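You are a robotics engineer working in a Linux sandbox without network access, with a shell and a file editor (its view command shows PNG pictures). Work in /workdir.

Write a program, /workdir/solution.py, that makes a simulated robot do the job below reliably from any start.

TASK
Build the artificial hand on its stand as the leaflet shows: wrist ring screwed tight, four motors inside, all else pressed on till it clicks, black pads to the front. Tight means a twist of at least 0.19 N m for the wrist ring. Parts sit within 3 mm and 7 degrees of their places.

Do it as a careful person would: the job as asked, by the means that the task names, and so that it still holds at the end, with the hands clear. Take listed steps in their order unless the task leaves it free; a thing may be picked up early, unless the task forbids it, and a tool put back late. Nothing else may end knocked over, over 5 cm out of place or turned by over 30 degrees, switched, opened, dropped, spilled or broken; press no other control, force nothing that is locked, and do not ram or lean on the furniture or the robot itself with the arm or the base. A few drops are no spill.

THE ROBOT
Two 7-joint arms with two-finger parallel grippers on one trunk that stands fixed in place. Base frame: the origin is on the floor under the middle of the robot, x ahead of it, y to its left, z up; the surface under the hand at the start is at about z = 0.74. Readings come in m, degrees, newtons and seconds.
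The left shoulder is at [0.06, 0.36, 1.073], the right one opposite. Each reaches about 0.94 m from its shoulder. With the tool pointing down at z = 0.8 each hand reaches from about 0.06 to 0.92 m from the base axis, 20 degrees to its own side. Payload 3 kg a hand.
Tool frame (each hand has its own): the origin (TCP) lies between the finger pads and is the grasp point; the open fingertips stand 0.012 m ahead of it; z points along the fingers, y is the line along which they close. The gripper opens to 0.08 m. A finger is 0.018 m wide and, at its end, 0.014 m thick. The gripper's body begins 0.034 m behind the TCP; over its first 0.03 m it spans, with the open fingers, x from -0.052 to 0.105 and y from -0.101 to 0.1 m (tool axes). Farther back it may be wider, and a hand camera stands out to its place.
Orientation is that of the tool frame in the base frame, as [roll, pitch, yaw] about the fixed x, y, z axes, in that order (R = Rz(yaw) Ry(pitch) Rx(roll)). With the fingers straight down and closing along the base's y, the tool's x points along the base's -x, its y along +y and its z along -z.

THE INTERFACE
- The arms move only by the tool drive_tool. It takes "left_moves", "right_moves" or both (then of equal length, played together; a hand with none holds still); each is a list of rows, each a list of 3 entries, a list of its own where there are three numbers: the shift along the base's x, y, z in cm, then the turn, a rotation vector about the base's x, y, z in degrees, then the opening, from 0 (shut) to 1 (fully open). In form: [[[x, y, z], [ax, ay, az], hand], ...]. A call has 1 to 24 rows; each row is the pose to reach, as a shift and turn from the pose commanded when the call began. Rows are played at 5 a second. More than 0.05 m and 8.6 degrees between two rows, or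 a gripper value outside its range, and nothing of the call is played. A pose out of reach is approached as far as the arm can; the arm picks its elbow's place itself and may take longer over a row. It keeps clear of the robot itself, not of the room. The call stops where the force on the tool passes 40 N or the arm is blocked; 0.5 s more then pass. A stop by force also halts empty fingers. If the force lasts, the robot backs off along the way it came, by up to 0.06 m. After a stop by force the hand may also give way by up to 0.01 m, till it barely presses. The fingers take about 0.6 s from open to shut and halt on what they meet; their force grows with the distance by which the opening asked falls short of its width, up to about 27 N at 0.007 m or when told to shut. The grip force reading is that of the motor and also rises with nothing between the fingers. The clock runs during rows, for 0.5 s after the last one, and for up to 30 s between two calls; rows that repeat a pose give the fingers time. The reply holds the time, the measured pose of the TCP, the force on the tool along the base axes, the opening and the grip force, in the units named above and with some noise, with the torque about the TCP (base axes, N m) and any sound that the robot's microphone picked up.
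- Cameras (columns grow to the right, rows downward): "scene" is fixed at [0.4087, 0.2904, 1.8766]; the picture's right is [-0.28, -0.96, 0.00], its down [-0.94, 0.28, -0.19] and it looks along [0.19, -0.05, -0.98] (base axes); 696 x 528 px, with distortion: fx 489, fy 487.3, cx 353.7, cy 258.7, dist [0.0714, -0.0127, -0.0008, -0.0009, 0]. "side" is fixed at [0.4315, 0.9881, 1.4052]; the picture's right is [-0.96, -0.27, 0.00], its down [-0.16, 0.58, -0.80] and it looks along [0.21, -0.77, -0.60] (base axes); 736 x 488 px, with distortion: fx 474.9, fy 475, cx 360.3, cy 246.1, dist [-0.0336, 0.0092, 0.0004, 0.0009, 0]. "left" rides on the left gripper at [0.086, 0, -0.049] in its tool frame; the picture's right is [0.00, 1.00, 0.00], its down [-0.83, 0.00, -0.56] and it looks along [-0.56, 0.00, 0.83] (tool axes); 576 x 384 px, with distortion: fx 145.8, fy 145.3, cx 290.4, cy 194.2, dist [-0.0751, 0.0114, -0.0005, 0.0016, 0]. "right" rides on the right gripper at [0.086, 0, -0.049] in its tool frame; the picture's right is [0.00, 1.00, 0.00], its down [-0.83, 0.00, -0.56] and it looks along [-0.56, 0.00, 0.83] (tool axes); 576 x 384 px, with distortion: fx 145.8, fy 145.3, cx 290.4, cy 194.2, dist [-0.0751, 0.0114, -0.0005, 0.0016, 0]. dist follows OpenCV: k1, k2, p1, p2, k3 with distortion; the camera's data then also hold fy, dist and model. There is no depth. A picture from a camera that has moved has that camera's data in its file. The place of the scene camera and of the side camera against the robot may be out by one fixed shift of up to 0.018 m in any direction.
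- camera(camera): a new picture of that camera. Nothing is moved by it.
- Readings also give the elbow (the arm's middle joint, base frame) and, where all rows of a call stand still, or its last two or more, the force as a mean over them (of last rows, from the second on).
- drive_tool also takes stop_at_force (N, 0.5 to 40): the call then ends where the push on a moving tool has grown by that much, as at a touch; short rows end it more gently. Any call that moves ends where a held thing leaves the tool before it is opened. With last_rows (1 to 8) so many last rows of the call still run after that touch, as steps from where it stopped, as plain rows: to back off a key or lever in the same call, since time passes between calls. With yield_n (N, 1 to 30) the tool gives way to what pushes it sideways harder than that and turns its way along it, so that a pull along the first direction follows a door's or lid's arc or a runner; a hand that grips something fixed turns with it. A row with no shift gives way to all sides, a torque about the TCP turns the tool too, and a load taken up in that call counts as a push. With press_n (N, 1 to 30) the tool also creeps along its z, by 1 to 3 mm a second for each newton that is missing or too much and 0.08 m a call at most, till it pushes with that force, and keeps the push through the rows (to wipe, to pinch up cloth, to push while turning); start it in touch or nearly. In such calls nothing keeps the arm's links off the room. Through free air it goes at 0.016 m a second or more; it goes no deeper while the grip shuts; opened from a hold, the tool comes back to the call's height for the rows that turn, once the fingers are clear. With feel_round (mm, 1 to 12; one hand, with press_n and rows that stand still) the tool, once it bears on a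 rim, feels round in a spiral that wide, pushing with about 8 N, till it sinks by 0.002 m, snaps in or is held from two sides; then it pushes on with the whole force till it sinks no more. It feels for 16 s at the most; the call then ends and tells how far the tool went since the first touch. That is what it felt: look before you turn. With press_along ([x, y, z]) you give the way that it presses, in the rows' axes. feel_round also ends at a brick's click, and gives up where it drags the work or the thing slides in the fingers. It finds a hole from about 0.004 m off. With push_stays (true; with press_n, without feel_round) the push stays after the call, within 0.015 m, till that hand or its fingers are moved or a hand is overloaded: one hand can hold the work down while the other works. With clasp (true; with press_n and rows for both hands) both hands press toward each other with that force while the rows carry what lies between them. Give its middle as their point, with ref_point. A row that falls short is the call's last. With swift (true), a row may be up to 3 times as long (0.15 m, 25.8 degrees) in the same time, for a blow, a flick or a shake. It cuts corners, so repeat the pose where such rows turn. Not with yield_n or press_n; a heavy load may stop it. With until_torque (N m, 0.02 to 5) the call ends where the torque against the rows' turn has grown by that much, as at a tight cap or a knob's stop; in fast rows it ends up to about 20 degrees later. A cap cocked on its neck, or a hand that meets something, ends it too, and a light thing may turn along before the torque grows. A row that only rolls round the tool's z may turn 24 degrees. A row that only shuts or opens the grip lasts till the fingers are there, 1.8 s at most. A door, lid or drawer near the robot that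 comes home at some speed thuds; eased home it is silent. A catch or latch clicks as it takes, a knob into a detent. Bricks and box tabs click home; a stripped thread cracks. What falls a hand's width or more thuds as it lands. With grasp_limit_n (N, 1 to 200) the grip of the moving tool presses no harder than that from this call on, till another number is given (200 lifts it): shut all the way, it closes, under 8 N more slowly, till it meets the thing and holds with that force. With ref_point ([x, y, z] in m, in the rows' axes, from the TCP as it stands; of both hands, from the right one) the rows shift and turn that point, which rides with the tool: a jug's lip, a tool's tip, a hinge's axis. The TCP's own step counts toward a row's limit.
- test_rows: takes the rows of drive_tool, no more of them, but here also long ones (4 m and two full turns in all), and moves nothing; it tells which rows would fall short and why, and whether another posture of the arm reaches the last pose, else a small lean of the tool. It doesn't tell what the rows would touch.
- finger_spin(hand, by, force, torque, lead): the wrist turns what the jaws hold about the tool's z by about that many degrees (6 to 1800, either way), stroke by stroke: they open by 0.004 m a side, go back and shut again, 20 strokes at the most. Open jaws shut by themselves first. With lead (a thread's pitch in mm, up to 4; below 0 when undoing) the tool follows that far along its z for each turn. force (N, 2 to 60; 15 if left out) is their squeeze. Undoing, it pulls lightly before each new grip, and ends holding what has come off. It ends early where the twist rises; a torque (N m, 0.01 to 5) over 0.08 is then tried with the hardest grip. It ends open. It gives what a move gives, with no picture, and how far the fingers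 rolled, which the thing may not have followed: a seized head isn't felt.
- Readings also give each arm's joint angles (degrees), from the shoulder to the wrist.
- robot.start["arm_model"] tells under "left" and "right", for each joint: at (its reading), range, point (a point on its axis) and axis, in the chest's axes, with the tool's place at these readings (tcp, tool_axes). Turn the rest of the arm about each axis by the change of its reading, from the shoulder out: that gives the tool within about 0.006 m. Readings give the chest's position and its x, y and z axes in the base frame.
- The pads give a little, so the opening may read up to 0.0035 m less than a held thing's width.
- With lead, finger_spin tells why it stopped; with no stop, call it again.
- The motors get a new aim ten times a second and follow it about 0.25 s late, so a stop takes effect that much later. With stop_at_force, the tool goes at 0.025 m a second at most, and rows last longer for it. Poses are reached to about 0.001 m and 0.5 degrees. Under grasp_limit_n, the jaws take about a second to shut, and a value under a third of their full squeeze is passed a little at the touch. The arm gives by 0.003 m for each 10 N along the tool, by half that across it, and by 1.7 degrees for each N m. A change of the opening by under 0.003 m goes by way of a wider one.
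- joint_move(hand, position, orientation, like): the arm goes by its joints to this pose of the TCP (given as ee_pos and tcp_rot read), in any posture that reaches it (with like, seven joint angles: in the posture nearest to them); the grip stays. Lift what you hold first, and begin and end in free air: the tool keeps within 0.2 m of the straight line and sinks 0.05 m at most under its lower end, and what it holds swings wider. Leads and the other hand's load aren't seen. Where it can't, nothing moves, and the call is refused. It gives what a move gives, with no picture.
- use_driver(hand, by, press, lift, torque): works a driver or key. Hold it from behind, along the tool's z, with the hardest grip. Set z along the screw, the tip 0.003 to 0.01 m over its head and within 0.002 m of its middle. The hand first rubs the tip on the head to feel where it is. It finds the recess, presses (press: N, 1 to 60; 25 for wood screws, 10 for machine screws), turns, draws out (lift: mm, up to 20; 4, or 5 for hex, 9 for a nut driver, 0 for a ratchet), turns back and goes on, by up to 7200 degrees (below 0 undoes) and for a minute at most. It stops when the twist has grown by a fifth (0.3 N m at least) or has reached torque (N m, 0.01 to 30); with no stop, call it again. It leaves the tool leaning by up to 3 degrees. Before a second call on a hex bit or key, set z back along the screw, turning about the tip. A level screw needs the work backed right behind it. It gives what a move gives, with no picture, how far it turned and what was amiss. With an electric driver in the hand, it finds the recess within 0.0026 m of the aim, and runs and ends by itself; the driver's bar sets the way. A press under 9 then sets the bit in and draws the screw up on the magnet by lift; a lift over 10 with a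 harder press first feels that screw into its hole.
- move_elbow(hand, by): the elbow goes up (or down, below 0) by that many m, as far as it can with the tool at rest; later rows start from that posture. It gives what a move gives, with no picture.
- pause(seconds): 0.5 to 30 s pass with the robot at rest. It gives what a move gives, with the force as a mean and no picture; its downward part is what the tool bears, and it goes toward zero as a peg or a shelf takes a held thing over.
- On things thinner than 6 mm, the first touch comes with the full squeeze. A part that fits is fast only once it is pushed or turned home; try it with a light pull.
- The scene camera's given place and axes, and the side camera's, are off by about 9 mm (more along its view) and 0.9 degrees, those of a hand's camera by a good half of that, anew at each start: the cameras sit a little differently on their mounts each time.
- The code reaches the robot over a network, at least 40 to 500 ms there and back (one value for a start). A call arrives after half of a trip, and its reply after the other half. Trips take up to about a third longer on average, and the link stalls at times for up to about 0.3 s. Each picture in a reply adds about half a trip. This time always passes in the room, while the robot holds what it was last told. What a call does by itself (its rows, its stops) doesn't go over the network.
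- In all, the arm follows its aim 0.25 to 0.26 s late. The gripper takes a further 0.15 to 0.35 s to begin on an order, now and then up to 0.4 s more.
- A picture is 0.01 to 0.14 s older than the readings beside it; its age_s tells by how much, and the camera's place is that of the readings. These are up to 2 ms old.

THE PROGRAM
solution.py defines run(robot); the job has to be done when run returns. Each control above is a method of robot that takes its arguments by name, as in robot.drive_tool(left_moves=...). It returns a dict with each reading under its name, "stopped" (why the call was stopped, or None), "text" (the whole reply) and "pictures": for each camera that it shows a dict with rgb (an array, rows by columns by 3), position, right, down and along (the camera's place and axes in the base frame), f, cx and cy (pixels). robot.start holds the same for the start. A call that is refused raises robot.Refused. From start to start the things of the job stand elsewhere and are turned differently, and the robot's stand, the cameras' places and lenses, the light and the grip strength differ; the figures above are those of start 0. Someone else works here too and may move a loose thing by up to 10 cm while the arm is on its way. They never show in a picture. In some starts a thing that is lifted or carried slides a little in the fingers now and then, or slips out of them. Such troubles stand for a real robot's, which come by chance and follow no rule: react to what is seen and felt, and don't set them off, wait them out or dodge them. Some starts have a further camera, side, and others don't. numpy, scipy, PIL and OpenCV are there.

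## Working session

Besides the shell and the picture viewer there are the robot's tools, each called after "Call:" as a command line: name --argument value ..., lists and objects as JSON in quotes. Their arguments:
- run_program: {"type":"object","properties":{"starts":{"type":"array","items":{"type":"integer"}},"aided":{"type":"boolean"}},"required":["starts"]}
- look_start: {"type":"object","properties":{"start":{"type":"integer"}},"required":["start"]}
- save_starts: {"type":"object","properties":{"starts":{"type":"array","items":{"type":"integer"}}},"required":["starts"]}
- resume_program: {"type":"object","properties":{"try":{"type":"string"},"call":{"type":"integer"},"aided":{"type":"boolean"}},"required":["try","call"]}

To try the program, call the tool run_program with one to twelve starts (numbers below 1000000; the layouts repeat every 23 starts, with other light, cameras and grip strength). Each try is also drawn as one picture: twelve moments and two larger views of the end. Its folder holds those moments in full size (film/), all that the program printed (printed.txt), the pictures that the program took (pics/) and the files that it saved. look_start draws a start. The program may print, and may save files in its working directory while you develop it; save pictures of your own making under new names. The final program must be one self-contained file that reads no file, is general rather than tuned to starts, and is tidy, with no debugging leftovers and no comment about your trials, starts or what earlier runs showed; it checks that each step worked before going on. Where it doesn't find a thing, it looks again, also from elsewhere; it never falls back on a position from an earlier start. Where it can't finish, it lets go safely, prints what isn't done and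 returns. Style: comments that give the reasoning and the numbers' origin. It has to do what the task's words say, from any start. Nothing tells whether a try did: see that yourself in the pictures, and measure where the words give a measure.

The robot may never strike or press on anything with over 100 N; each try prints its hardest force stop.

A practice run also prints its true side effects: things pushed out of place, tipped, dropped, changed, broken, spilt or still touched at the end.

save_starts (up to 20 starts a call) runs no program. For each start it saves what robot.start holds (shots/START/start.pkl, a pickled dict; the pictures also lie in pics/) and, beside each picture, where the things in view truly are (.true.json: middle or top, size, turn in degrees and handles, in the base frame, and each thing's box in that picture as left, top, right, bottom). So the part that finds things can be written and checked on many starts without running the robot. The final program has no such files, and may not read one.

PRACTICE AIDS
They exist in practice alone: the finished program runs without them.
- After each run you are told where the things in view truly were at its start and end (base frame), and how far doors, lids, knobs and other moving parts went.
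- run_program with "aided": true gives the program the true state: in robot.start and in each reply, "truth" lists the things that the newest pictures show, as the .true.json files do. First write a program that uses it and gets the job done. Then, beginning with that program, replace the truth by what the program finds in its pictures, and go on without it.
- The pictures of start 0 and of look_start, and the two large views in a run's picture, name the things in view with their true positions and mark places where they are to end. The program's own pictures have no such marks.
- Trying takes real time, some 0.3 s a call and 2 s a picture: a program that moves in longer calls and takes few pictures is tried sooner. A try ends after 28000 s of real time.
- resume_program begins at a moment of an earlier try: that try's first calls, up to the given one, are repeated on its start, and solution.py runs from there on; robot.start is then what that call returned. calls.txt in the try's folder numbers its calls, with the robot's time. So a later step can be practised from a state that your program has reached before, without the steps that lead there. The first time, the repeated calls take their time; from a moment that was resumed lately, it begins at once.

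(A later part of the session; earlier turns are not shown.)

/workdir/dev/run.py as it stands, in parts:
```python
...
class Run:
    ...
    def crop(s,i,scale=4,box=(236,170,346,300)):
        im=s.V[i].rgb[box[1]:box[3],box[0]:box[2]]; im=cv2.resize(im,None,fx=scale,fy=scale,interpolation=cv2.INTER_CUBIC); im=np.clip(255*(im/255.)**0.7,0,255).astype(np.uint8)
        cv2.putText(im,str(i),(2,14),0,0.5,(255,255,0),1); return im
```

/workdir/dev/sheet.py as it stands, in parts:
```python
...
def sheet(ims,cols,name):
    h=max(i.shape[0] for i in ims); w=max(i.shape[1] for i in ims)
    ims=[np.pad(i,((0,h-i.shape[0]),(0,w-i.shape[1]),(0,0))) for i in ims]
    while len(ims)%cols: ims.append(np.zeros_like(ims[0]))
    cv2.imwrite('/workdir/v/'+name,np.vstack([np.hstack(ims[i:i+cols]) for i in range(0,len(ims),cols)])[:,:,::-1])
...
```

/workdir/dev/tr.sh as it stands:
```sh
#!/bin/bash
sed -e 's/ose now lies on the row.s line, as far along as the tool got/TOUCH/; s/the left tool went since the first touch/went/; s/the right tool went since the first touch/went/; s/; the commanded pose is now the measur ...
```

```bash
cd /workdir/dev; ./tr.sh 028_start31 | grep -n -E "DROP|!!|STAGE|MOVE|stop|found|parked" | cut -c1-190 | head -120; cat ../runs/028_start31/printed.txt | cut -c1-150 | head -40
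```

```text
1: 1 2.7 parked left [ 1. -31. -1. 148. -1. 64. 1.] [ -6. 13. -10. 104. -3. 82. -15.]
2: 21 38.9 parked right [ 0. 53. 30. 79. -43. 38. -143.] [-22. 12. 7. 105. -7. 82. -13.]
3: 49 82.1 search found [('stand', [0.761, 0.16, 0.777], ''), ('palm', [0.851, 0.406, 0.777], ''), ('knuckle bar', [0.766, 0.038, 0.758], ''), ('wrist ring', [0.635, 0.277, 0.75], '')] missi
4: 49 82.1 search found [('finger link', [0.72, 0.637, 0.765], '')] missing
5: 57 129.5 search found missing
7: 57 129.5 STAGE l thumb link [0.81 0.175 0.774] z0 pick 19/0 o12 put -75/0 o12 tcp[ 5. -1. 23.] w22 c2.2 -> [0.629 0.075 0.74 ]
15: 71 160.6 MOVE l wrist ring [0.635 0.277 0.75 ] z0 pick -132/0 o12 put -60/0 o12 tcp[-0. -0. 16.] w44 c0.8 -> [0.76 0.16 0.776]
28: 88 279.0 MOVE l palm [0.851 0.406 0.777] z0 pick -103/5 o12 put -90/5 o12 tcp[ 1. -1. 69.] w34 c1.2 -> [0.76 0.16 0.796]
33: 97 294.5 DROP palm at [0.758 0.159 0.898]
34: 97 294.5 !! travel the palm slipped out
35: 97 294.5 !! lower_onto the palm slipped out
36: 97 294.5 !! press_on the palm slipped out
37: 105 311.4 search found missing ['palm']
38: 111 330.4 {} pos [718.1 251.3 841.3] F [-4.8, -0.2, -0.4] w 77.7 after the stop) 
39: 111 330.4 !! travel stopped in row 10 (left hand): the force on the tool passed its limit at 46 N (the readings are from after the stop)
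40: 112 331.7 {} pos [715.1 248.3 840.6] F [-4.9, -0.6, -1.8] w 75.6 after the stop) 
41: 112 331.7 !! travel stopped in row 3 (left hand): the force on the tool passed its limit at 44 N (the readings are from after the stop)
42: 112 331.7 search found [('palm', [0.72, 0.067, 0.797], '?')] missing
43: 113 336.1 {} pos [716.2 190.5 857.4] F [-1.0, 3.8, 1.5] w 80.1 after the stop) 
44: 113 336.1 !! travel stopped in row 14 (left hand): the force on the tool passed its limit at 54 N (the readings are from after the stop)
45: 114 337.3 {} pos [717. 188.5 856.4] F [-1.4, 6.0, 0.8] w 80.1 after the stop) 
46: 114 337.3 !! travel stopped in row 3 (left hand): the force on the tool passed its limit at 46 N (the readings are from after the stop)
47: 116 342.2 search found missing ['palm']
48: 117 348.6 parked left [ 46. 47. -24. 84. -4. 51. 91.] [ 8. 13. -25. 105. -0. 82. -18.]
49: 137 384.9 parked right [ -1. 60. 39. 72. -54. 45. -138.] [-35. 13. 21. 104. -9. 83. -10.]
50: 148 402.7 !! travel the left arm fell short
51: 149 403.8 {} pos [739.4 160. 879.9] F [-0.5, -4.8, -0.4] w 80.1 after the stop) 
52: 149 403.8 !! travel stopped in row 2 (left hand): the force on the tool passed its limit at 49 N (the readings are from after the stop)
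53: 150 405.0 {} pos [737.2 161.5 880.8] F [1.1, -7.0, -2.0] w 80.1 after the stop) 
54: 150 405.0 !! travel stopped in row 3 (left hand): the force on the tool passed its limit at 54 N (the readings are from after the stop)
55: 151 406.2 {} pos [736. 162.2 881.6] F [0.9, -7.8, -2.4] w 80.1 after the stop) 
56: 151 406.2 !! travel stopped in row 2 (left hand): the force on the tool passed its limit at 45 N (the readings are from after the stop)
57: 152 407.4 {} pos [735.2 164.6 883.7] F [2.9, -7.1, -2.1] w 80.1 after the stop) 
58: 152 407.4 !! travel stopped in row 3 (left hand): the force on the tool passed its limit at 46 N (the readings are from after the stop)
59: 160 421.8 {} pos [792.7 156.4 880.3] F [8.2, 0.7, 0.2] w 74.4 after the stop) 
60: 160 421.8 !! travel stopped in row 6 (left hand): the force on the tool passed its limit at 49 N (the readings are from after the stop)
61: 160 421.8 search found missing ['palm']
62: 161 431.9 {} pos [793.6 160.1 886.8] F [11.0, -0.3, 0.9] w 77.0 after the stop) 
63: 161 431.9 !! park stopped in row 4 (left hand): the force on the tool passed its limit at 50 N (the readings are from after the stop)
64: 161 431.9 !! travel stopped in row 4 (left hand): the force on the tool passed its limit at 50 N (the readings are from after the stop)
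65: 162 433.6 {} pos [794.2 164.5 891. ] F [7.1, -1.6, -0.5] w 74.0 after the stop) 
66: 162 433.6 !! park stopped in row 4 (left hand): the force on the tool passed its limit at 52 N (the readings are from after the stop)
67: 162 433.6 !! travel stopped in row 4 (left hand): the force on the tool passed its limit at 52 N (the readings are from after the stop)
68: 163 435.2 {} pos [790.7 172.9 899.4] F [-0.3, 0.4, 0.9] w 79.9 after the stop) 
69: 163 435.2 !! park stopped in row 5 (left hand): the force on the tool passed its limit at 48 N (the readings are from after the stop)
70: 163 435.2 !! travel stopped in row 5 (left hand): the force on the tool passed its limit at 48 N (the readings are from after the stop)
71: 164 440.4 parked left [ -3. 42. 20. 91. -18. 33. -121.] [-12. 12. -4. 105. -4. 82. -14.]
72: 178 468.6 parked right [ -15. 58. 48. 82. -62. 44. -137.] [-49. 16. 37. 104. -13. 84. -8.]
73: 203 506.8 {} pos [792.1 153.8 875.9] F [0.2, -0.4, 0.6] w 79.9 after the stop) 
74: 203 506.8 !! travel stopped in row 5 (left hand): the force on the tool passed its limit at 45 N (the readings are from after the stop)
75: 204 509.0 {} pos [800.1 172.5 881.4] F [5.3, 0.5, 0.3] w 74.6 after the stop) 
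76: 204 509.0 !! travel stopped in row 6 (left hand): the force on the tool passed its limit at 50 N (the readings are from after the stop)
77: 204 509.0 search found missing ['palm']
78: 204 509.0 MOVE l palm [0.769 0.147 0.835] z0 pick -90/0 o12 put -90/0 o12 tcp[ 0. 9. 45.] w54 c0.7 -> [0.76 0.16 0.796]
88: 218 540.5 MOVE l motor [0.721 0.511 0.759] z0 pick -31/0 o12 put -60/0 o12 tcp[ 0. 0. 36.] w12 c2.6 -> [0.76 0.128 0.849]
98: 232 565.6 MOVE l motor [0.717 0.42 0.759] z0 pick -37/0 o12 put -75/0 o12 tcp[-0. -0. 36.] w12 c2.6 -> [0.76 0.149 0.849]
109: 247 591.0 MOVE l motor [0.719 0.466 0.759] z0 pick -30/0 o12 put -75/0 o12 tcp[-0. -0. 36.] w12 c2.6 -> [0.76 0.17 0.849]
120: 262 622.0 MOVE l motor [0.715 0.374 0.759] z0 pick -37/0 o12 put -75/0 o12 tcp[-0. -0. 36.] w12 c2.6 -> [0.76 0.191 0.849]
125: 271 634.8 DROP motor at [0.714 0.373 0.813] [([0.715, 0.374, 0.759], -92.0, 0)]
126: 271 634.8 !! travel the motor slipped out
127: 271 634.8 !! lower_onto the motor slipped out
128: 271 634.8 !! press_on the motor slipped out
129: 279 652.2 search found [('motor', [0.715, 0.373, 0.759], '')] missing
130: 279 652.2 MOVE l motor [0.715 0.373 0.759] z0 pick -51/0 o12 put -75/0 o12 tcp[-0. -0. 36.] w12 c2.6 -> [0.76 0.191 0.849]
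140: 293 676.8 MOVE l knuckle bar [0.766 0.038 0.758] z0 pick -132/5 o12 put -90/5 o12 tcp[ 1. -1. 15.] w32 c1.5 -> [0.76 0.16 0.871]
149: 306 698.5 STAGE l battery [0.659 0.177 0.763] z0 pick 2/0 o12 put -60/0 o12 tcp[-0. 0. 35.] w13 c2.0 -> [0.79 0.29 0.74]
157: 320 724.0 MOVE l battery [0.79 0.29 0.762] z0 pick 30/5 o12 put -0/5 o12 tcp[-0. -4. 47.] w32 c1.6 -> [0.786 0.16 0.834]
167: 334 748.8 MOVE l thumb link [0.63 0.07 0.762] z0 pick -75/20 o12 put -90/20 o12 tcp[ 8. -1. 28.] w22 c1.5 -> [0.757 0.101 0.829]
172: 343 766.0 DROP thumb link at [0.756 0.093 0.878]
177: 348 772.3 MOVE l thumb tip [ 0.554 -0.22 0.758] z0 pick -127/5 o17 put -90/5 o17 tcp[ 0. -2. 21.] w22 c0.8 -> [0.757 0.089 0.862]
182: 357 787.0 DROP thumb tip at [ 0.587 -0.169 0.797]
183: 357 787.0 !! travel the thumb tip slipped out
184: 357 787.0 !! lower_onto the thumb tip slipped out
185: 357 787.0 !! press_on the thumb tip slipped out
186: 364 805.1 parked left [43. 49. 1. 79. -1. 52. 64.] [ -2. 13. -15. 105. -2. 82. -16.]
187: 366 809.5 search found [('thumb tip', [0.557, -0.218, 0.758], '')] missing
188: 366 809.5 MOVE l thumb tip [ 0.557 -0.218 0.758] z0 pick -127/5 o17 put -90/5 o17 tcp[ 0. -2. 21.] w22 c1.3 -> [0.757 0.089 0.862]
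189: 367 815.5 parked right [-23. 36. 44. 117. -38. 42. -54.] [-47. 15. 35. 104. -13. 84. -8.]
198: 381 839.3 MOVE l finger link [0.603 0.2 0.765] z0 pick -102/0 o12 put -0/0 o12 tcp[ 0. 0. 27.] w18 c0.5 -> [0.76 0.128 0.895]
207: 394 861.5 MOVE l finger link [0.71 0.689 0.765] z0 pick 11/5 o12 put -90/5 o8 tcp[-0. -1. 27.] w20 c2.7 -> [0.76 0.149 0.898]
216: 409 888.7 MOVE l finger link [0.72 0.637 0.765] z0 pick 124/10 o12 put -90/10 o8 tcp[-0. -1. 27.] w20 c3.2 -> [0.76 0.17 0.895]
225: 424 919.0 MOVE l finger link [0.705 0.279 0.765] z0 pick 53/10 o12 put -90/10 o8 tcp[ 1. -1. 30.] w20 c3.8 -> [0.76 0.191 0.891]
234: 439 947.6 MOVE l fingertip [0.541 0.2 0.762] z0 pick -106/0 o12 put 180/0 o12 tcp[ 0. -1. 27.] w18 c0.7 -> [0.76 0.128 0.935]
244: 453 971.1 STAGE r fingertip [ 0.804 -0.23 0.762] z0 pick 105/0 o12 put 75/0 o12 tcp[-0. -2. 24.] w18 c3.8 -> [0.671 0.053 0.74 ]
245: 455 982.1 parked left [ -1. 42. 29. 73. -20. 70. -152.] [-14. 13. -2. 104. -5. 83. -14.]
250: 464 998.8 DROP fingertip at [0.671 0.051 0.789] [([0.669, 0.041, 0.763], -13.0, 9)]
254: 470 1005.4 MOVE l fingertip [0.67 0.05 0.762] z0 pick -15/9 o20 put -90/9 o16 tcp[ 0. -2. 25.] w19 c3.3 -> [0.76 0.149 0.938]
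255: 471 1010.4 parked right [ 7. 59. 38. 76. -39. 57. -23.] [-42. 15. 30. 104. -11. 84. -9.]
258: 473 1015.3 MOVE l fingertip [0.675 0.042 0.762] z0 pick -11/9 o20 put -90/9 o16 tcp[ 0. -2. 25.] w19 c2.9 -> [0.76 0.149 0.938]
268: 488 1040.4 STAGE r fingertip [ 0.762 -0.054 0.762] z0 pick 7/5 o12 put 120/5 o12 tcp[-0. -2. 24.] w18 c3.9 -> [0.732 0.007 0.74 ]
269: 489 1046.5 parked left [ 1. 33. 20. 88. -17. 53. -64.] [-16. 12. 1. 104. -5. 82. -14.]
277: 503 1070.5 MOVE l fingertip [0.73 0.01 0.762] z0 pick -150/9 o20 put -90/9 o16 tcp[ 0. -2. 25.] w19 c3.4 -> [0.76 0.17 0.935]
278: 504 1076.3 parked right [ 2. 71. 45. 62. -43. 62. -76.] [-50. 16. 38. 104. -13. 83. -8.]
287: 518 1101.5 STAGE r fingertip [ 0.813 -0.149 0.762] z0 pick 89/5 o12 put 60/5 o12 tcp[-0. -2. 27.] w18 c4.0 -> [0.672 0.073 0.74 ]
288: 519 1106.3 parked left [ 3. 31. 16. 90. -14. 52. -66.] [-12. 13. -3. 104. -4. 82. -14.]
293: 528 1122.2 DROP fingertip at [ 0.778 -0.092 0.799] [([0.811, -0.145, 0.749], 31.0, 81)]
294: 528 1122.2 !! travel the fingertip slipped out
295: 528 1122.2 !! set_down the fingertip slipped out
296: 537 1140.6 search found [('fingertip', [0.811, -0.144, 0.749], '')] missing
297: 537 1140.6 STAGE r fingertip [ 0.811 -0.144 0.749] z81 pick 121/29 o8 put -90/29 o12 tcp[ 0. 13. 19.] w18 c15.5 -> [0.63 0.168 0.748]
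305: 553 1173.6 STAGE l fingertip [0.63 0.19 0.749] z81 pick -90/31 o12 put 90/50 o12 tcp[ 0. 5. 30.] w18 c7.2 -> [0.63 0.193 0.74 ]
306: 555 1181.8 parked right [ 33. 58. 12. 77. 25. 30. 108.] [-14. 13. -2. 104. -5. 82. -14.]
314: 570 1207.8 MOVE l fingertip [0.63 0.19 0.762] z0 pick -0/9 o20 put -90/9 o16 tcp[ 0. -2. 25.] w19 c2.9 -> [0.76 0.191 0.931]
324: 585 1237.1 parked left [ 8. 30. 7. 92. -8. 50. -72.] [ -5. 13. -12. 104. -3. 82. -16.]
palm: the palm slipped out
A picture is left out: stopped in row 10 (left hand): the force on the tool passed its limit at 46 N (the readings are from after the stop); the comma
A picture is left out: stopped in row 3 (left hand): the force on the tool passed its limit at 44 N (the readings are from after the stop); the comman
A picture is left out: stopped in row 14 (left hand): the force on the tool passed its limit at 54 N (the readings are from after the stop); the comma
A picture is left out: stopped in row 3 (left hand): the force on the tool passed its limit at 46 N (the readings are from after the stop); the comman
A picture is left out: the left arm fell short
A picture is left out: stopped in row 2 (left hand): the force on the tool passed its limit at 49 N (the readings are from after the stop); the comman
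A picture is left out: stopped in row 3 (left hand): the force on the tool passed its limit at 54 N (the readings are from after the stop); the comman
A picture is left out: stopped in row 2 (left hand): the force on the tool passed its limit at 45 N (the readings are from after the stop); the comman
A picture is left out: stopped in row 3 (left hand): the force on the tool passed its limit at 46 N (the readings are from after the stop); the comman
A picture is left out: stopped in row 6 (left hand): the force on the tool passed its limit at 49 N (the readings are from after the stop); the comman
A picture is left out: stopped in row 4 (left hand): the force on the tool passed its limit at 50 N (the readings are from after the stop); the comman
A picture is left out: stopped in row 4 (left hand): the force on the tool passed its limit at 52 N (the readings are from after the stop); the comman
A picture is left out: stopped in row 5 (left hand): the force on the tool passed its limit at 48 N (the readings are from after the stop); the comman
A picture is left out: stopped in row 5 (left hand): the force on the tool passed its limit at 45 N (the readings are from after the stop); the comman
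A picture is left out: stopped in row 6 (left hand): the force on the tool passed its limit at 50 N (the readings are from after the stop); the comman
motor: the motor slipped out
thumb tip: the thumb tip slipped out
fingertip: the fingertip slipped out
The hand is built.
real s 1041 cpu 132 robot s 1237.1 calls 585 MB 663
```

```bash
cd /workdir/dev; ./tr.sh 028_start34 | head -70; python calls.py 028_start34 58 92 ring | cut -c1-260 | grep -v camer
```

```text
 1 2.4 parked left [ -5. -26. 2. 142. 1. 64. -4.] [-11. 13. -5. 104. -4. 83. -15.]
 21 35.2 parked right [ 2. 53. 28. 79. -41. 38. -145.] [-19. 12. 4. 104. -6. 82. -13.]
 49 73.9 search found [('stand', [0.76, 0.161, 0.777], ''), ('palm', [0.855, 0.297, 0.777], ''), ('knuckle bar', [0.797, -0.096, 0.758], ''), ('wrist ring', [0.691, 0.27, 0.75], '')] missing
 49 73.9 search found missing
 57 121.8 search found missing
 57 121.8 stock [760.2 160.4 740. -0. -0. -90. ] missing
 57 121.8 STAGE l fingertip [0.806 0.07 0.762] z0 pick -86/10 o20 put -75/10 o20 tcp[-0. -2. 25.] w19 c3.6 -> [ 0.733 -0.009 0.74 ]
 60 137.0 confirm moved [-0.1 0.3 0. -0. 0. 0.1] E [ 0.3 0. -0.2] yaw 0.1 tilt 0.0/0
 62 140.7 {'sf': 4} pos [806.9 70.7 763.7] F [-0.9, -0.1, 0.1] w 40.0 
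 65 143.1 held moved [ 0.2 0.6 0.3 0. -0. -0. ] E [ 0.5 0.8 -0.5] yaw 0.2 tilt 0.2/0 | plan E [-0.2 0.9 -0.8] yaw 0.2 tilt 0.3/0
 65 143.1 picked w 18.6
 67 145.8 held moved [-0. -0. 0.3 -0. 0. 0. ] E [0.3 0.3 0.1] yaw -0.3 tilt 0.2/0 | plan E [ 0.3 0.3 -0.2] yaw -0.3 tilt 0.2/0
 69 148.9 {'sf': 2} pos [728.9 -9.8 763.3] F [-0.7, -0.3, -0.8] w 18.6 TOUCH 
 72 152.1 let go E [ 1. 1. -0.2] yaw -0.0 tilt 0.0/0
 72 152.1 MOVE l wrist ring [0.69 0.27 0.75] z0 pick -49/0 o12 put -60/0 o12 tcp[-0. -0. 16.] w44 c0.7 -> [0.76 0.16 0.776]
 74 159.1 confirm moved [ 0.2 -0.1 -0. 0. 0. 0.1] E [0.2 0.7 0.1] yaw 171.0 tilt 0.0/0
 76 162.1 {'sf': 4} pos [688.5 270.6 754.3] F [-0.1, -0.8, 0.2] w 56.5 
 79 164.9 held moved [-0.3 0.1 -0.1 -0.1 -0. 0. ] E [-0.6 0.7 -0.2] yaw -158.9 tilt 0.3/0 | plan E [-0.9 0.6 -0.1] yaw -158.9 tilt 0.2/0
 79 164.9 picked w 45.0
 81 169.8 DROP wrist ring at [0.759 0.162 0.843] [([0.681, 0.271, 0.75], 70.0, 180)]
 81 169.8 !! travel the wrist ring slipped out
 81 169.8 !! lower_onto the wrist ring slipped out
 81 169.8 !! screw_on the wrist ring slipped out
 89 184.1 search found [('wrist ring', [0.681, 0.271, 0.75], '')] missing
 89 184.1 MOVE l wrist ring [0.681 0.271 0.75 ] z0 pick -56/0 o12 put -60/0 o12 tcp[-0. -0. 16.] w44 c0.7 -> [0.76 0.16 0.776]
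 92 192.7 confirm moved [ 0.2 -0.6 0. 0. 0. -0.8] E [-0.4 0.5 0.1] yaw 98.2 tilt 0.0/180
 94 195.7 {'sf': 4} pos [680.4 270.3 755.5] F [0.7, 0.9, 0.2] w 56.0 
 97 198.6 held moved [-0.2 0.4 0.6 -0. 0. -0. ] E [-0.3 0.8 0.1] yaw 143.0 tilt 0.2/180 | plan E [-0.7 1. -0.5] yaw 143.0 tilt 0.2/180
 97 198.6 picked w 44.7
 99 201.4 held moved [-0. 0. 0.1 -0. -0. 0. ] E [-0.2 0.9 0. ] yaw 142.8 tilt 0.3/180 | plan E [-0.3 0.9 -0. ] yaw 142.8 tilt 0.3/180
 101 205.1 {'sf': 3} pos [760.7 160.3 804.7] F [-1.0, 0.0, 0.2] w 44.7 TOUCH 
 101 205.1 touch - home [ 0.4 0.5 13.9] home [760.3 159.8 790.8]
 102 206.5 {'press_n': 4} pos [760.5 160.3 801.5] F [-2.5, 0.7, 0.6] [-3.58, 0.96, 0.77] w 44.7 
 103 209.7 {'press_n': 4, 'feel_round': 3} pos [760.4 160.2 790.9] F [-0.8, 0.6, 0.5] [-1.73, 0.3, 1.44] w 44.7 d from two sides [('went', [-0.0002, 0.0002, -0.01])]
 104 280.6 . finge {'hand': 'left', 'by': 1500, 'lead': 2, 'torque': 0.3, 'force': 15} pos [759.9 160.8 790.3] F [0.9, 0.4, 0.1] [-0.06, -0.15, 0.22] w 68.8 [('fingers rolled', 1070.0)]
 105 352.1 . finge {'hand': 'left', 'by': 1500, 'lead': 2, 'torque': 0.3, 'force': 15} pos [760.1 159.9 790.6] F [0.8, -0.3, -0.3] [0.26, -0.04, 0.24] w 68.1 [('fingers rolled', 900.0)]
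 106 422.1 . finge {'hand': 'left', 'by': 1500, 'lead': 2, 'torque': 0.3, 'force': 15} pos [759.6 159.4 790. ] F [0.5, 0.0, -0.3] [-0.01, 0.18, -0.07] w 67.4 [('fingers rolled', 900.0)]
 107 434.4 . finge {'hand': 'left', 'by': -1500, 'lead': -2, 'torque': 0.6, 'force': 15} pos [759.5 160.3 794.8] F [-0.1, -0.2, 0.7] w 44.5 it has come off its thread and is still held [('fingers roll
 109 437.5 !! screw_on the wrist ring did not screw home
 112 443.9 held moved [ 0.1 -0.3 1.6 -0.2 -0. 0. ] E [0. 0.3 0.2] yaw -29.8 tilt 0.2/180 | plan E [ 0.3 0.1 -1.5] yaw -29.8 tilt 0.1/180
 114 447.0 {'sf': 2} pos [690.7 270.3 753.6] F [-0.8, 0.3, 0.8] w 44.0 TOUCH 
 117 450.5 let go E [ 0. -0. 0.] yaw -30.0 tilt 0.0/180
 117 450.5 MOVE l wrist ring [0.69 0.27 0.75] z0 pick -60/0 o12 put -90/0 o12 tcp[-0. -0. 16.] w44 c0.7 -> [0.76 0.16 0.776]
 119 452.3 confirm moved [-0.7 -1.2 0. 0. 0. 1.6] E [-0.1 1.4 0. ] yaw -28.4 tilt 0.0/180
 121 455.2 {'sf': 4} pos [689.6 271.7 755.4] F [0.2, 0.1, 0.2] w 56.1 
 124 457.9 held moved [-0.3 0.1 0.4 -0.1 0. -0. ] E [-0.2 -0. 0.1] yaw -28.4 tilt 0.3/180 | plan E [-0.5 -0.1 -0.2] yaw -28.4 tilt 0.3/180
 124 457.9 picked w 43.9
 126 461.1 held moved [ 0. -0. -0. -0. 0. 0.] E [0.1 0.7 0.2] yaw -28.8 tilt 0.5/179 | plan E [0.1 0.7 0.2] yaw -28.8 tilt 0.5/179
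 128 464.6 {'sf': 3} pos [759.5 161. 804.6] F [1.5, 0.4, 0.2] w 43.9 TOUCH 
 128 464.6 touch - home [-0.5 0. 13.6] home [760. 161. 791.]
 129 466.0 {'press_n': 4} pos [759.3 160.9 801.6] F [3.0, 0.3, 0.3] [3.27, -0.24, 0.42] w 43.9 
 130 485.6 {'press_n': 4, 'feel_round': 3} pos [760.6 160.6 791.6] F [-0.4, 0.6, 4.0] [0.44, -0.46, 2.88] w 43.9 [('went', [0.0013, -0.0003, -0.0001])]
 131 544.7 . finge {'hand': 'left', 'by': 1500, 'lead': 2, 'torque': 0.3, 'force': 15} pos [759.5 159.6 792.2] F [0.1, 0.4, 0.8] [-0.01, -0.13, 0.22] w 67.2 [('fingers rolled', 850.0)]
 132 615.5 . finge {'hand': 'left', 'by': 1500, 'lead': 2, 'torque': 0.3, 'force': 15} pos [759.6 159.7 794.1] F [0.1, 0.1, 0.1] [0.24, -0.04, 0.16] w 67.2 [('fingers rolled', 900.0)]
 133 685.9 . finge {'hand': 'left', 'by': 1500, 'lead': 2, 'torque': 0.3, 'force': 15} pos [760.1 159.4 796.2] F [0.8, -0.9, 0.1] [0.21, 0.06, 0.09] w 67.2 [('fingers rolled', 900.0)]
 134 713.1 . finge {'hand': 'left', 'by': -1500, 'lead': -2, 'torque': 0.6, 'force': 15} pos [759.8 159.8 803.9] F [0.1, 0.4, -0.4] w 44.1 it has come off its thread and is still held [('fingers rolle
 136 715.5 !! screw_on the wrist ring did not screw home
 139 721.9 held moved [ 0.2 -0.4 -6.7 0.2 -0.1 -0. ] E [-0.1 -0.6 -0.3] yaw 150.2 tilt 0.3/179 | plan E [ 0.3 -0.9 6.4] yaw 150.2 tilt 0.3/179
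 141 724.8 {'sf': 2} pos [690.6 270.6 761.4] F [0.0, 0.0, -0.3] w 43.6 TOUCH 
 144 728.4 let go E [ 0. -1. 0.] yaw 149.0 tilt 0.0/180
 144 728.4 MOVE l wrist ring [0.69 0.27 0.75] z0 pick -60/0 o12 put -30/0 o12 tcp[-0. -0. 16.] w44 c0.7 -> [0.76 0.16 0.776]
 146 730.1 confirm moved [-1.2 -1.2 -0. 0. 0. -1.9] E [0.4 0.6 0. ] yaw 147.1 tilt 0.0/180
 148 733.1 {'sf': 4} pos [690.6 271.5 756.4] F [0.2, -0.8, 0.2] w 55.9 
 151 736.1 held moved [-0.3 0.2 0.3 -0.1 -0. -0. ] E [-0. 0.9 -0. ] yaw 148.3 tilt 0.5/180 | plan E [-0.4 1. -0.3] yaw 148.3 tilt 0.4/180
 151 736.1 picked w 43.8
 153 739.4 held moved [ 0. -0. 0. -0. -0. 0.] E [-0. 0.9 0.6] yaw 148.6 tilt 0.5/179 | plan E [0. 0.9 0.6] yaw 148.6 tilt 0.5/179
 155 742.9 {'sf': 3} pos [760.3 160.5 806.9] F [0.6, -0.4, -0.4] w 43.8 TOUCH 
 155 742.9 touch - home [ 0.2 0.3 14.9] home [760.1 160.2 792. ]
 156 744.3 {'press_n': 4} pos [759.6 160.3 800.4] F [-0.2, 0.2, 0.3] [-0.06, -0.15, -0.18] w 43.8 
 157 803.6 . finge {'hand': 'left', 'by': 1500, 'lead': 2, 'torque': 0.3, 'force': 15} pos [759.9 160.9 799.8] F [-0.5, 0.7, 0.7] [0.06, -0.33, 0.11] w 67.2 [('fingers rolled', 920.0)]
58 134.0 drive l 13  [770.5  92.5 836.4] -34/7 w 40.0 g 0 F [-0.5, 0.0, 0.8]    ([0.69, 0.269, 0.75], 20.0, 0, array([175. ,  98.7,  68.8]))
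59 137.0 drive l 12  [805.9  70.1 807.1] -86/10 w 40.0 g 0 F [0.3, -0.3, -0.8]    ([0.69, 0.269, 0.75], 20.0, 0, array([ 209.4, -108.8,   23.7]))
61 138.5 drive l 1  [807.5  70.5 800.4] -86/11 w 40.0 g 0 F [0.2, 0.9, 0.6]    ([0.69, 0.269, 0.75], 20.0, 0, array([ 208.8, -109.3,   14.5]))
62 140.7 drive l 8 {'stop_at_force': 4} [806.9  70.7 763.7] -86/10 w 40.0 g 0 F [-0.9, -0.1, 0.1]    ([0.69, 0.269, 0.75], 20.0, 0, array([ 205.3, -103.2,  -19.3]))
63 141.9 drive l 1  [807.   70.9 763.6] -86/10 w 18.6 g 40 F [0.0, -0.1, 0.8]    ([0.69, 0.269, 0.75], 20.0, 0, array([ 205.1, -103.3,  -19.4]))
64 143.1 drive l 3  [806.7  70.6 790.1] -86/10 w 18.6 g 40 F [0.6, 0.2, -0.6]    ([0.69, 0.269, 0.75], 20.0, 0, array([ 207.6, -107.1,    6.7]))
66 145.8 drive l 6  [732.4  -7.9 786.4] -76/10 w 18.6 g 40 F [-0.7, 0.2, -0.1]    ([0.69, 0.269, 0.75], 20.0, 0, array([281. ,  23.1,  16.7]))
68 146.9 drive l 1  [729.7 -10.6 774.8] -75/10 w 18.6 g 39 F [-0.6, 0.4, -0.4]    ([0.69, 0.269, 0.75], 20.0, 0, array([281.8,  30.7,   4.7]))
69 148.9 drive l 6 {'stop_at_force': 2} [728.9  -9.8 763.3] -75/10 w 18.6 g 40 F [-0.7, -0.3, -0.8]  stopped in row 6 (left hand): the force on the tool changed by as much  ([0.69, 0.269, 0.75], 20.0, 0, array([279.8,  33.2,  -6.9]))
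70 149.7 drive l 1  [729.   -9.8 763.3] -75/10 w 18.6 g 40 F [-0.9, -0.3, 0.4]    ([0.69, 0.269, 0.75], 20.0, 0, array([279.8,  33.1,  -7. ]))
71 150.8 drive l 1  [729.   -9.8 763.3] -75/10 w 39.6 g 0 F [0.6, 0.0, -0.5]    ([0.69, 0.269, 0.75], 20.0, 0, array([279.9,  32.8,  -5.1]))
72 152.1 drive l 3  [728.5  -8.6 793.5] -75/10 w 39.6 g 0 F [0.4, -0.1, 0.6]    ([0.69, 0.269, 0.75], 20.0, 0, array([281.2,  28.3,  24.3]))
73 159.1 drive l 18  [692.  267.4 783.9] -49/0 w 56.5 g 0 F [-0.8, -0.7, 0.0]    ([0.69, 0.269, 0.75], 20.0, 0, array([ 2.4, -0.5, 33.9]))
75 160.5 drive l 1  [689.9 269.3 776.6] -49/0 w 56.5 g 0 F [-0.3, -1.3, -0.6]    ([0.69, 0.269, 0.75], 20.0, 0, array([-0.2, -0.1, 26.6]))
76 162.1 drive l 5 {'stop_at_force': 4} [688.5 270.6 754.3] -49/0 w 56.5 g 0 F [-0.1, -0.8, 0.2]    ([0.69, 0.269, 0.75], 20.0, 0, array([-2.2,  0.1,  4.3]))
77 163.8 drive l 1  [688.5 270.7 754.5] -49/0 w 45.0 g 40 F [0.3, -0.2, -0.4]    ([0.69, 0.269, 0.75], 20.0, 0, array([-2.3,  0. ,  4.5]))
78 164.9 drive l 3  [688.9 271.  780.1] -49/0 w 45.0 g 39 F [-0.3, 0.0, -0.1]    ([0.691, 0.269, 0.776], 20.0, 0, array([-2.9,  0.3,  4.1]))
80 169.0 drive l 10  [758.2 163.2 839.8] -60/0 w 0.0 g 30 F [0.8, 0.7, 0.0]    ([0.681, 0.271, 0.75], 70.0, 180, array([132.1, -13.5,  89.5]))
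81 169.8 drive l 1  [758.2 163.2 839.8] -60/0 w 0.0 g 30 F [0.4, -0.1, 0.4]    ([0.681, 0.271, 0.75], 70.0, 180, array([132.1, -13.5,  89.5]))
82 173.7 drive l 16  [707.8 268.5 841.5] -160/0 w 80.1 g 0 F [0.2, 0.0, -0.1]    ([0.681, 0.271, 0.75], 70.0, 180, array([-24.5, -11.5,  91.5]))
84 177.7 drive l 16  [687.1 276.8 841.3] -60/0 w 80.1 g 0 F [-0.5, 0.5, 0.7]    ([0.681, 0.271, 0.75], 70.0, 180, array([-1.7, -8. , 91.3]))
86 181.7 drive l 16  [683.5 255.5 840.8] 40/0 w 80.1 g 0 F [0.4, -0.4, 0.5]    ([0.681, 0.271, 0.75], 70.0, 180, array([-7.8, 13.8, 90.8]))
88 184.1 drive l 8  [691.7 250.6 841. ] 80/0 w 80.1 g 0 F [0.0, 0.6, -0.2]    ([0.681, 0.271, 0.75], 70.0, 180, array([-18.7,  13.6,  91. ]))
90 189.7 drive l 13  [684.8 264.6 835. ] -13/0 w 56.0 g 0 F [-0.4, -0.1, -0.3]    ([0.681, 0.271, 0.75], 70.0, 180, array([ 5. ,  5.1, 85. ]))
91 192.7 drive l 12  [679.8 271.3 784.6] -56/0 w 56.0 g 0 F [0.0, -0.4, -0.7]    ([0.681, 0.271, 0.75], 70.0, 180, array([-1. ,  0.9, 34.6]))
```

```bash
cd /workdir/dev; cat data.py | head -40; cat > t.py <<'E'
from run import *
R=Run('028_start34')
ims=[R.crop(i,5,(236,150,346,270)) for i in (74,79,92,97,119,124)]
sheet(ims,3,'a.png')
E
OMP_NUM_THREADS=1 python t.py
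```

```text
import sys,glob,pickle; sys.path.insert(0,'/workdir/dev')
import numpy as np, cv2
from sheet import sheet
def log(path):
    out=[]
    with open(path if path.endswith('.pkl') else path+'/log.pkl','rb') as f:
        while True:
            try:
                out.append(pickle.load(f))
                for p in (out[-1][2].get('pictures') or {}).values():
                    if p['rgb'].ndim<3: p['rgb']=cv2.imdecode(p['rgb'],1)
            except (EOFError,pickle.UnpicklingError): return out
import sol, time
from sol import *
np.set_printoptions(precision=4,suppress=True,linewidth=200)
RUNS={int(p.split('start')[-1]):p for p in sorted(glob.glob('/workdir/runs/01[789]_start*'))}
class Replay:
    class Refused(Exception): pass
    def __init__(s,L): s.L=L; s.start=L[0][2]; s.i=1
    def camera(s,camera): return s.L[s.i][2]
def survey(st):
    L=log(RUNS[st]); R=Replay(L); link=Link(R); arms={s:Arm(link,s) for s in('left','right')}; cams={s:Camera(a) for s,a in arms.items()}; V=[]; truth=None
    for i,(n,k,r) in enumerate(L):
        if 'left_ee_pos' in r: link.readings=r
        if n=='camera' and k['camera'] in cams: R.i=i; V.append(cams[k['camera']].shoot())
        if n=='camera' and k['camera']=='scene': truth=r['truth']
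    return link,arms,cams,V,truth
def vec(M): return np.round(np.r_[M[:3,3]*1e3,np.degrees(rotation_vector(M[:3,:3]))],2)
SH={'finger motor':MOTOR,'wrist ring':RING,'hand palm':PALM,'knuckle bar':BAR,'finger link':LINK,'fingertip':TIP,'thumb link':THUMB_LINK}
def calibrated(st):
    link,arms,cams,V,truth=survey(st); c=pickle.load(open('/workdir/dev/cal.pkl','rb'))[st]
    for cam,e in zip(cams.values(),c['err']): cam.error=e
    return link,arms,cams,V,truth,c
def scatter(sets,xr,yr,size=480,tag=''):
    im=np.full((size,size,3),255,np.uint8)
    for x in np.linspace(*xr,8)[1:-1]: u=int((x-xr[0])/(xr[1]-xr[0])*size); im[:,u]=225; cv2.putText(im,'%.2f'%x,(u-14,size-4),0,0.35,(0,0,0),1)
    for y in np.linspace(*yr,8)[1:-1]: v=int((yr[1]-y)/(yr[1]-yr[0])*size); im[v]=225; cv2.putText(im,'%.2f'%y,(2,v),0,0.35,(0,0,0),1)
    for x,y,c in sets:
        u=((x-xr[0])/(xr[1]-xr[0])*size).astype(int); v=((yr[1]-y)/(yr[1]-yr[0])*size).astype(int); ok=(u>=0)&(v>=0)&(u<size)&(v<size); im[v[ok],u[ok]]=c
    cv2.putText(im,tag,(50,14),0,0.5,(0,0,0),1); return im
```

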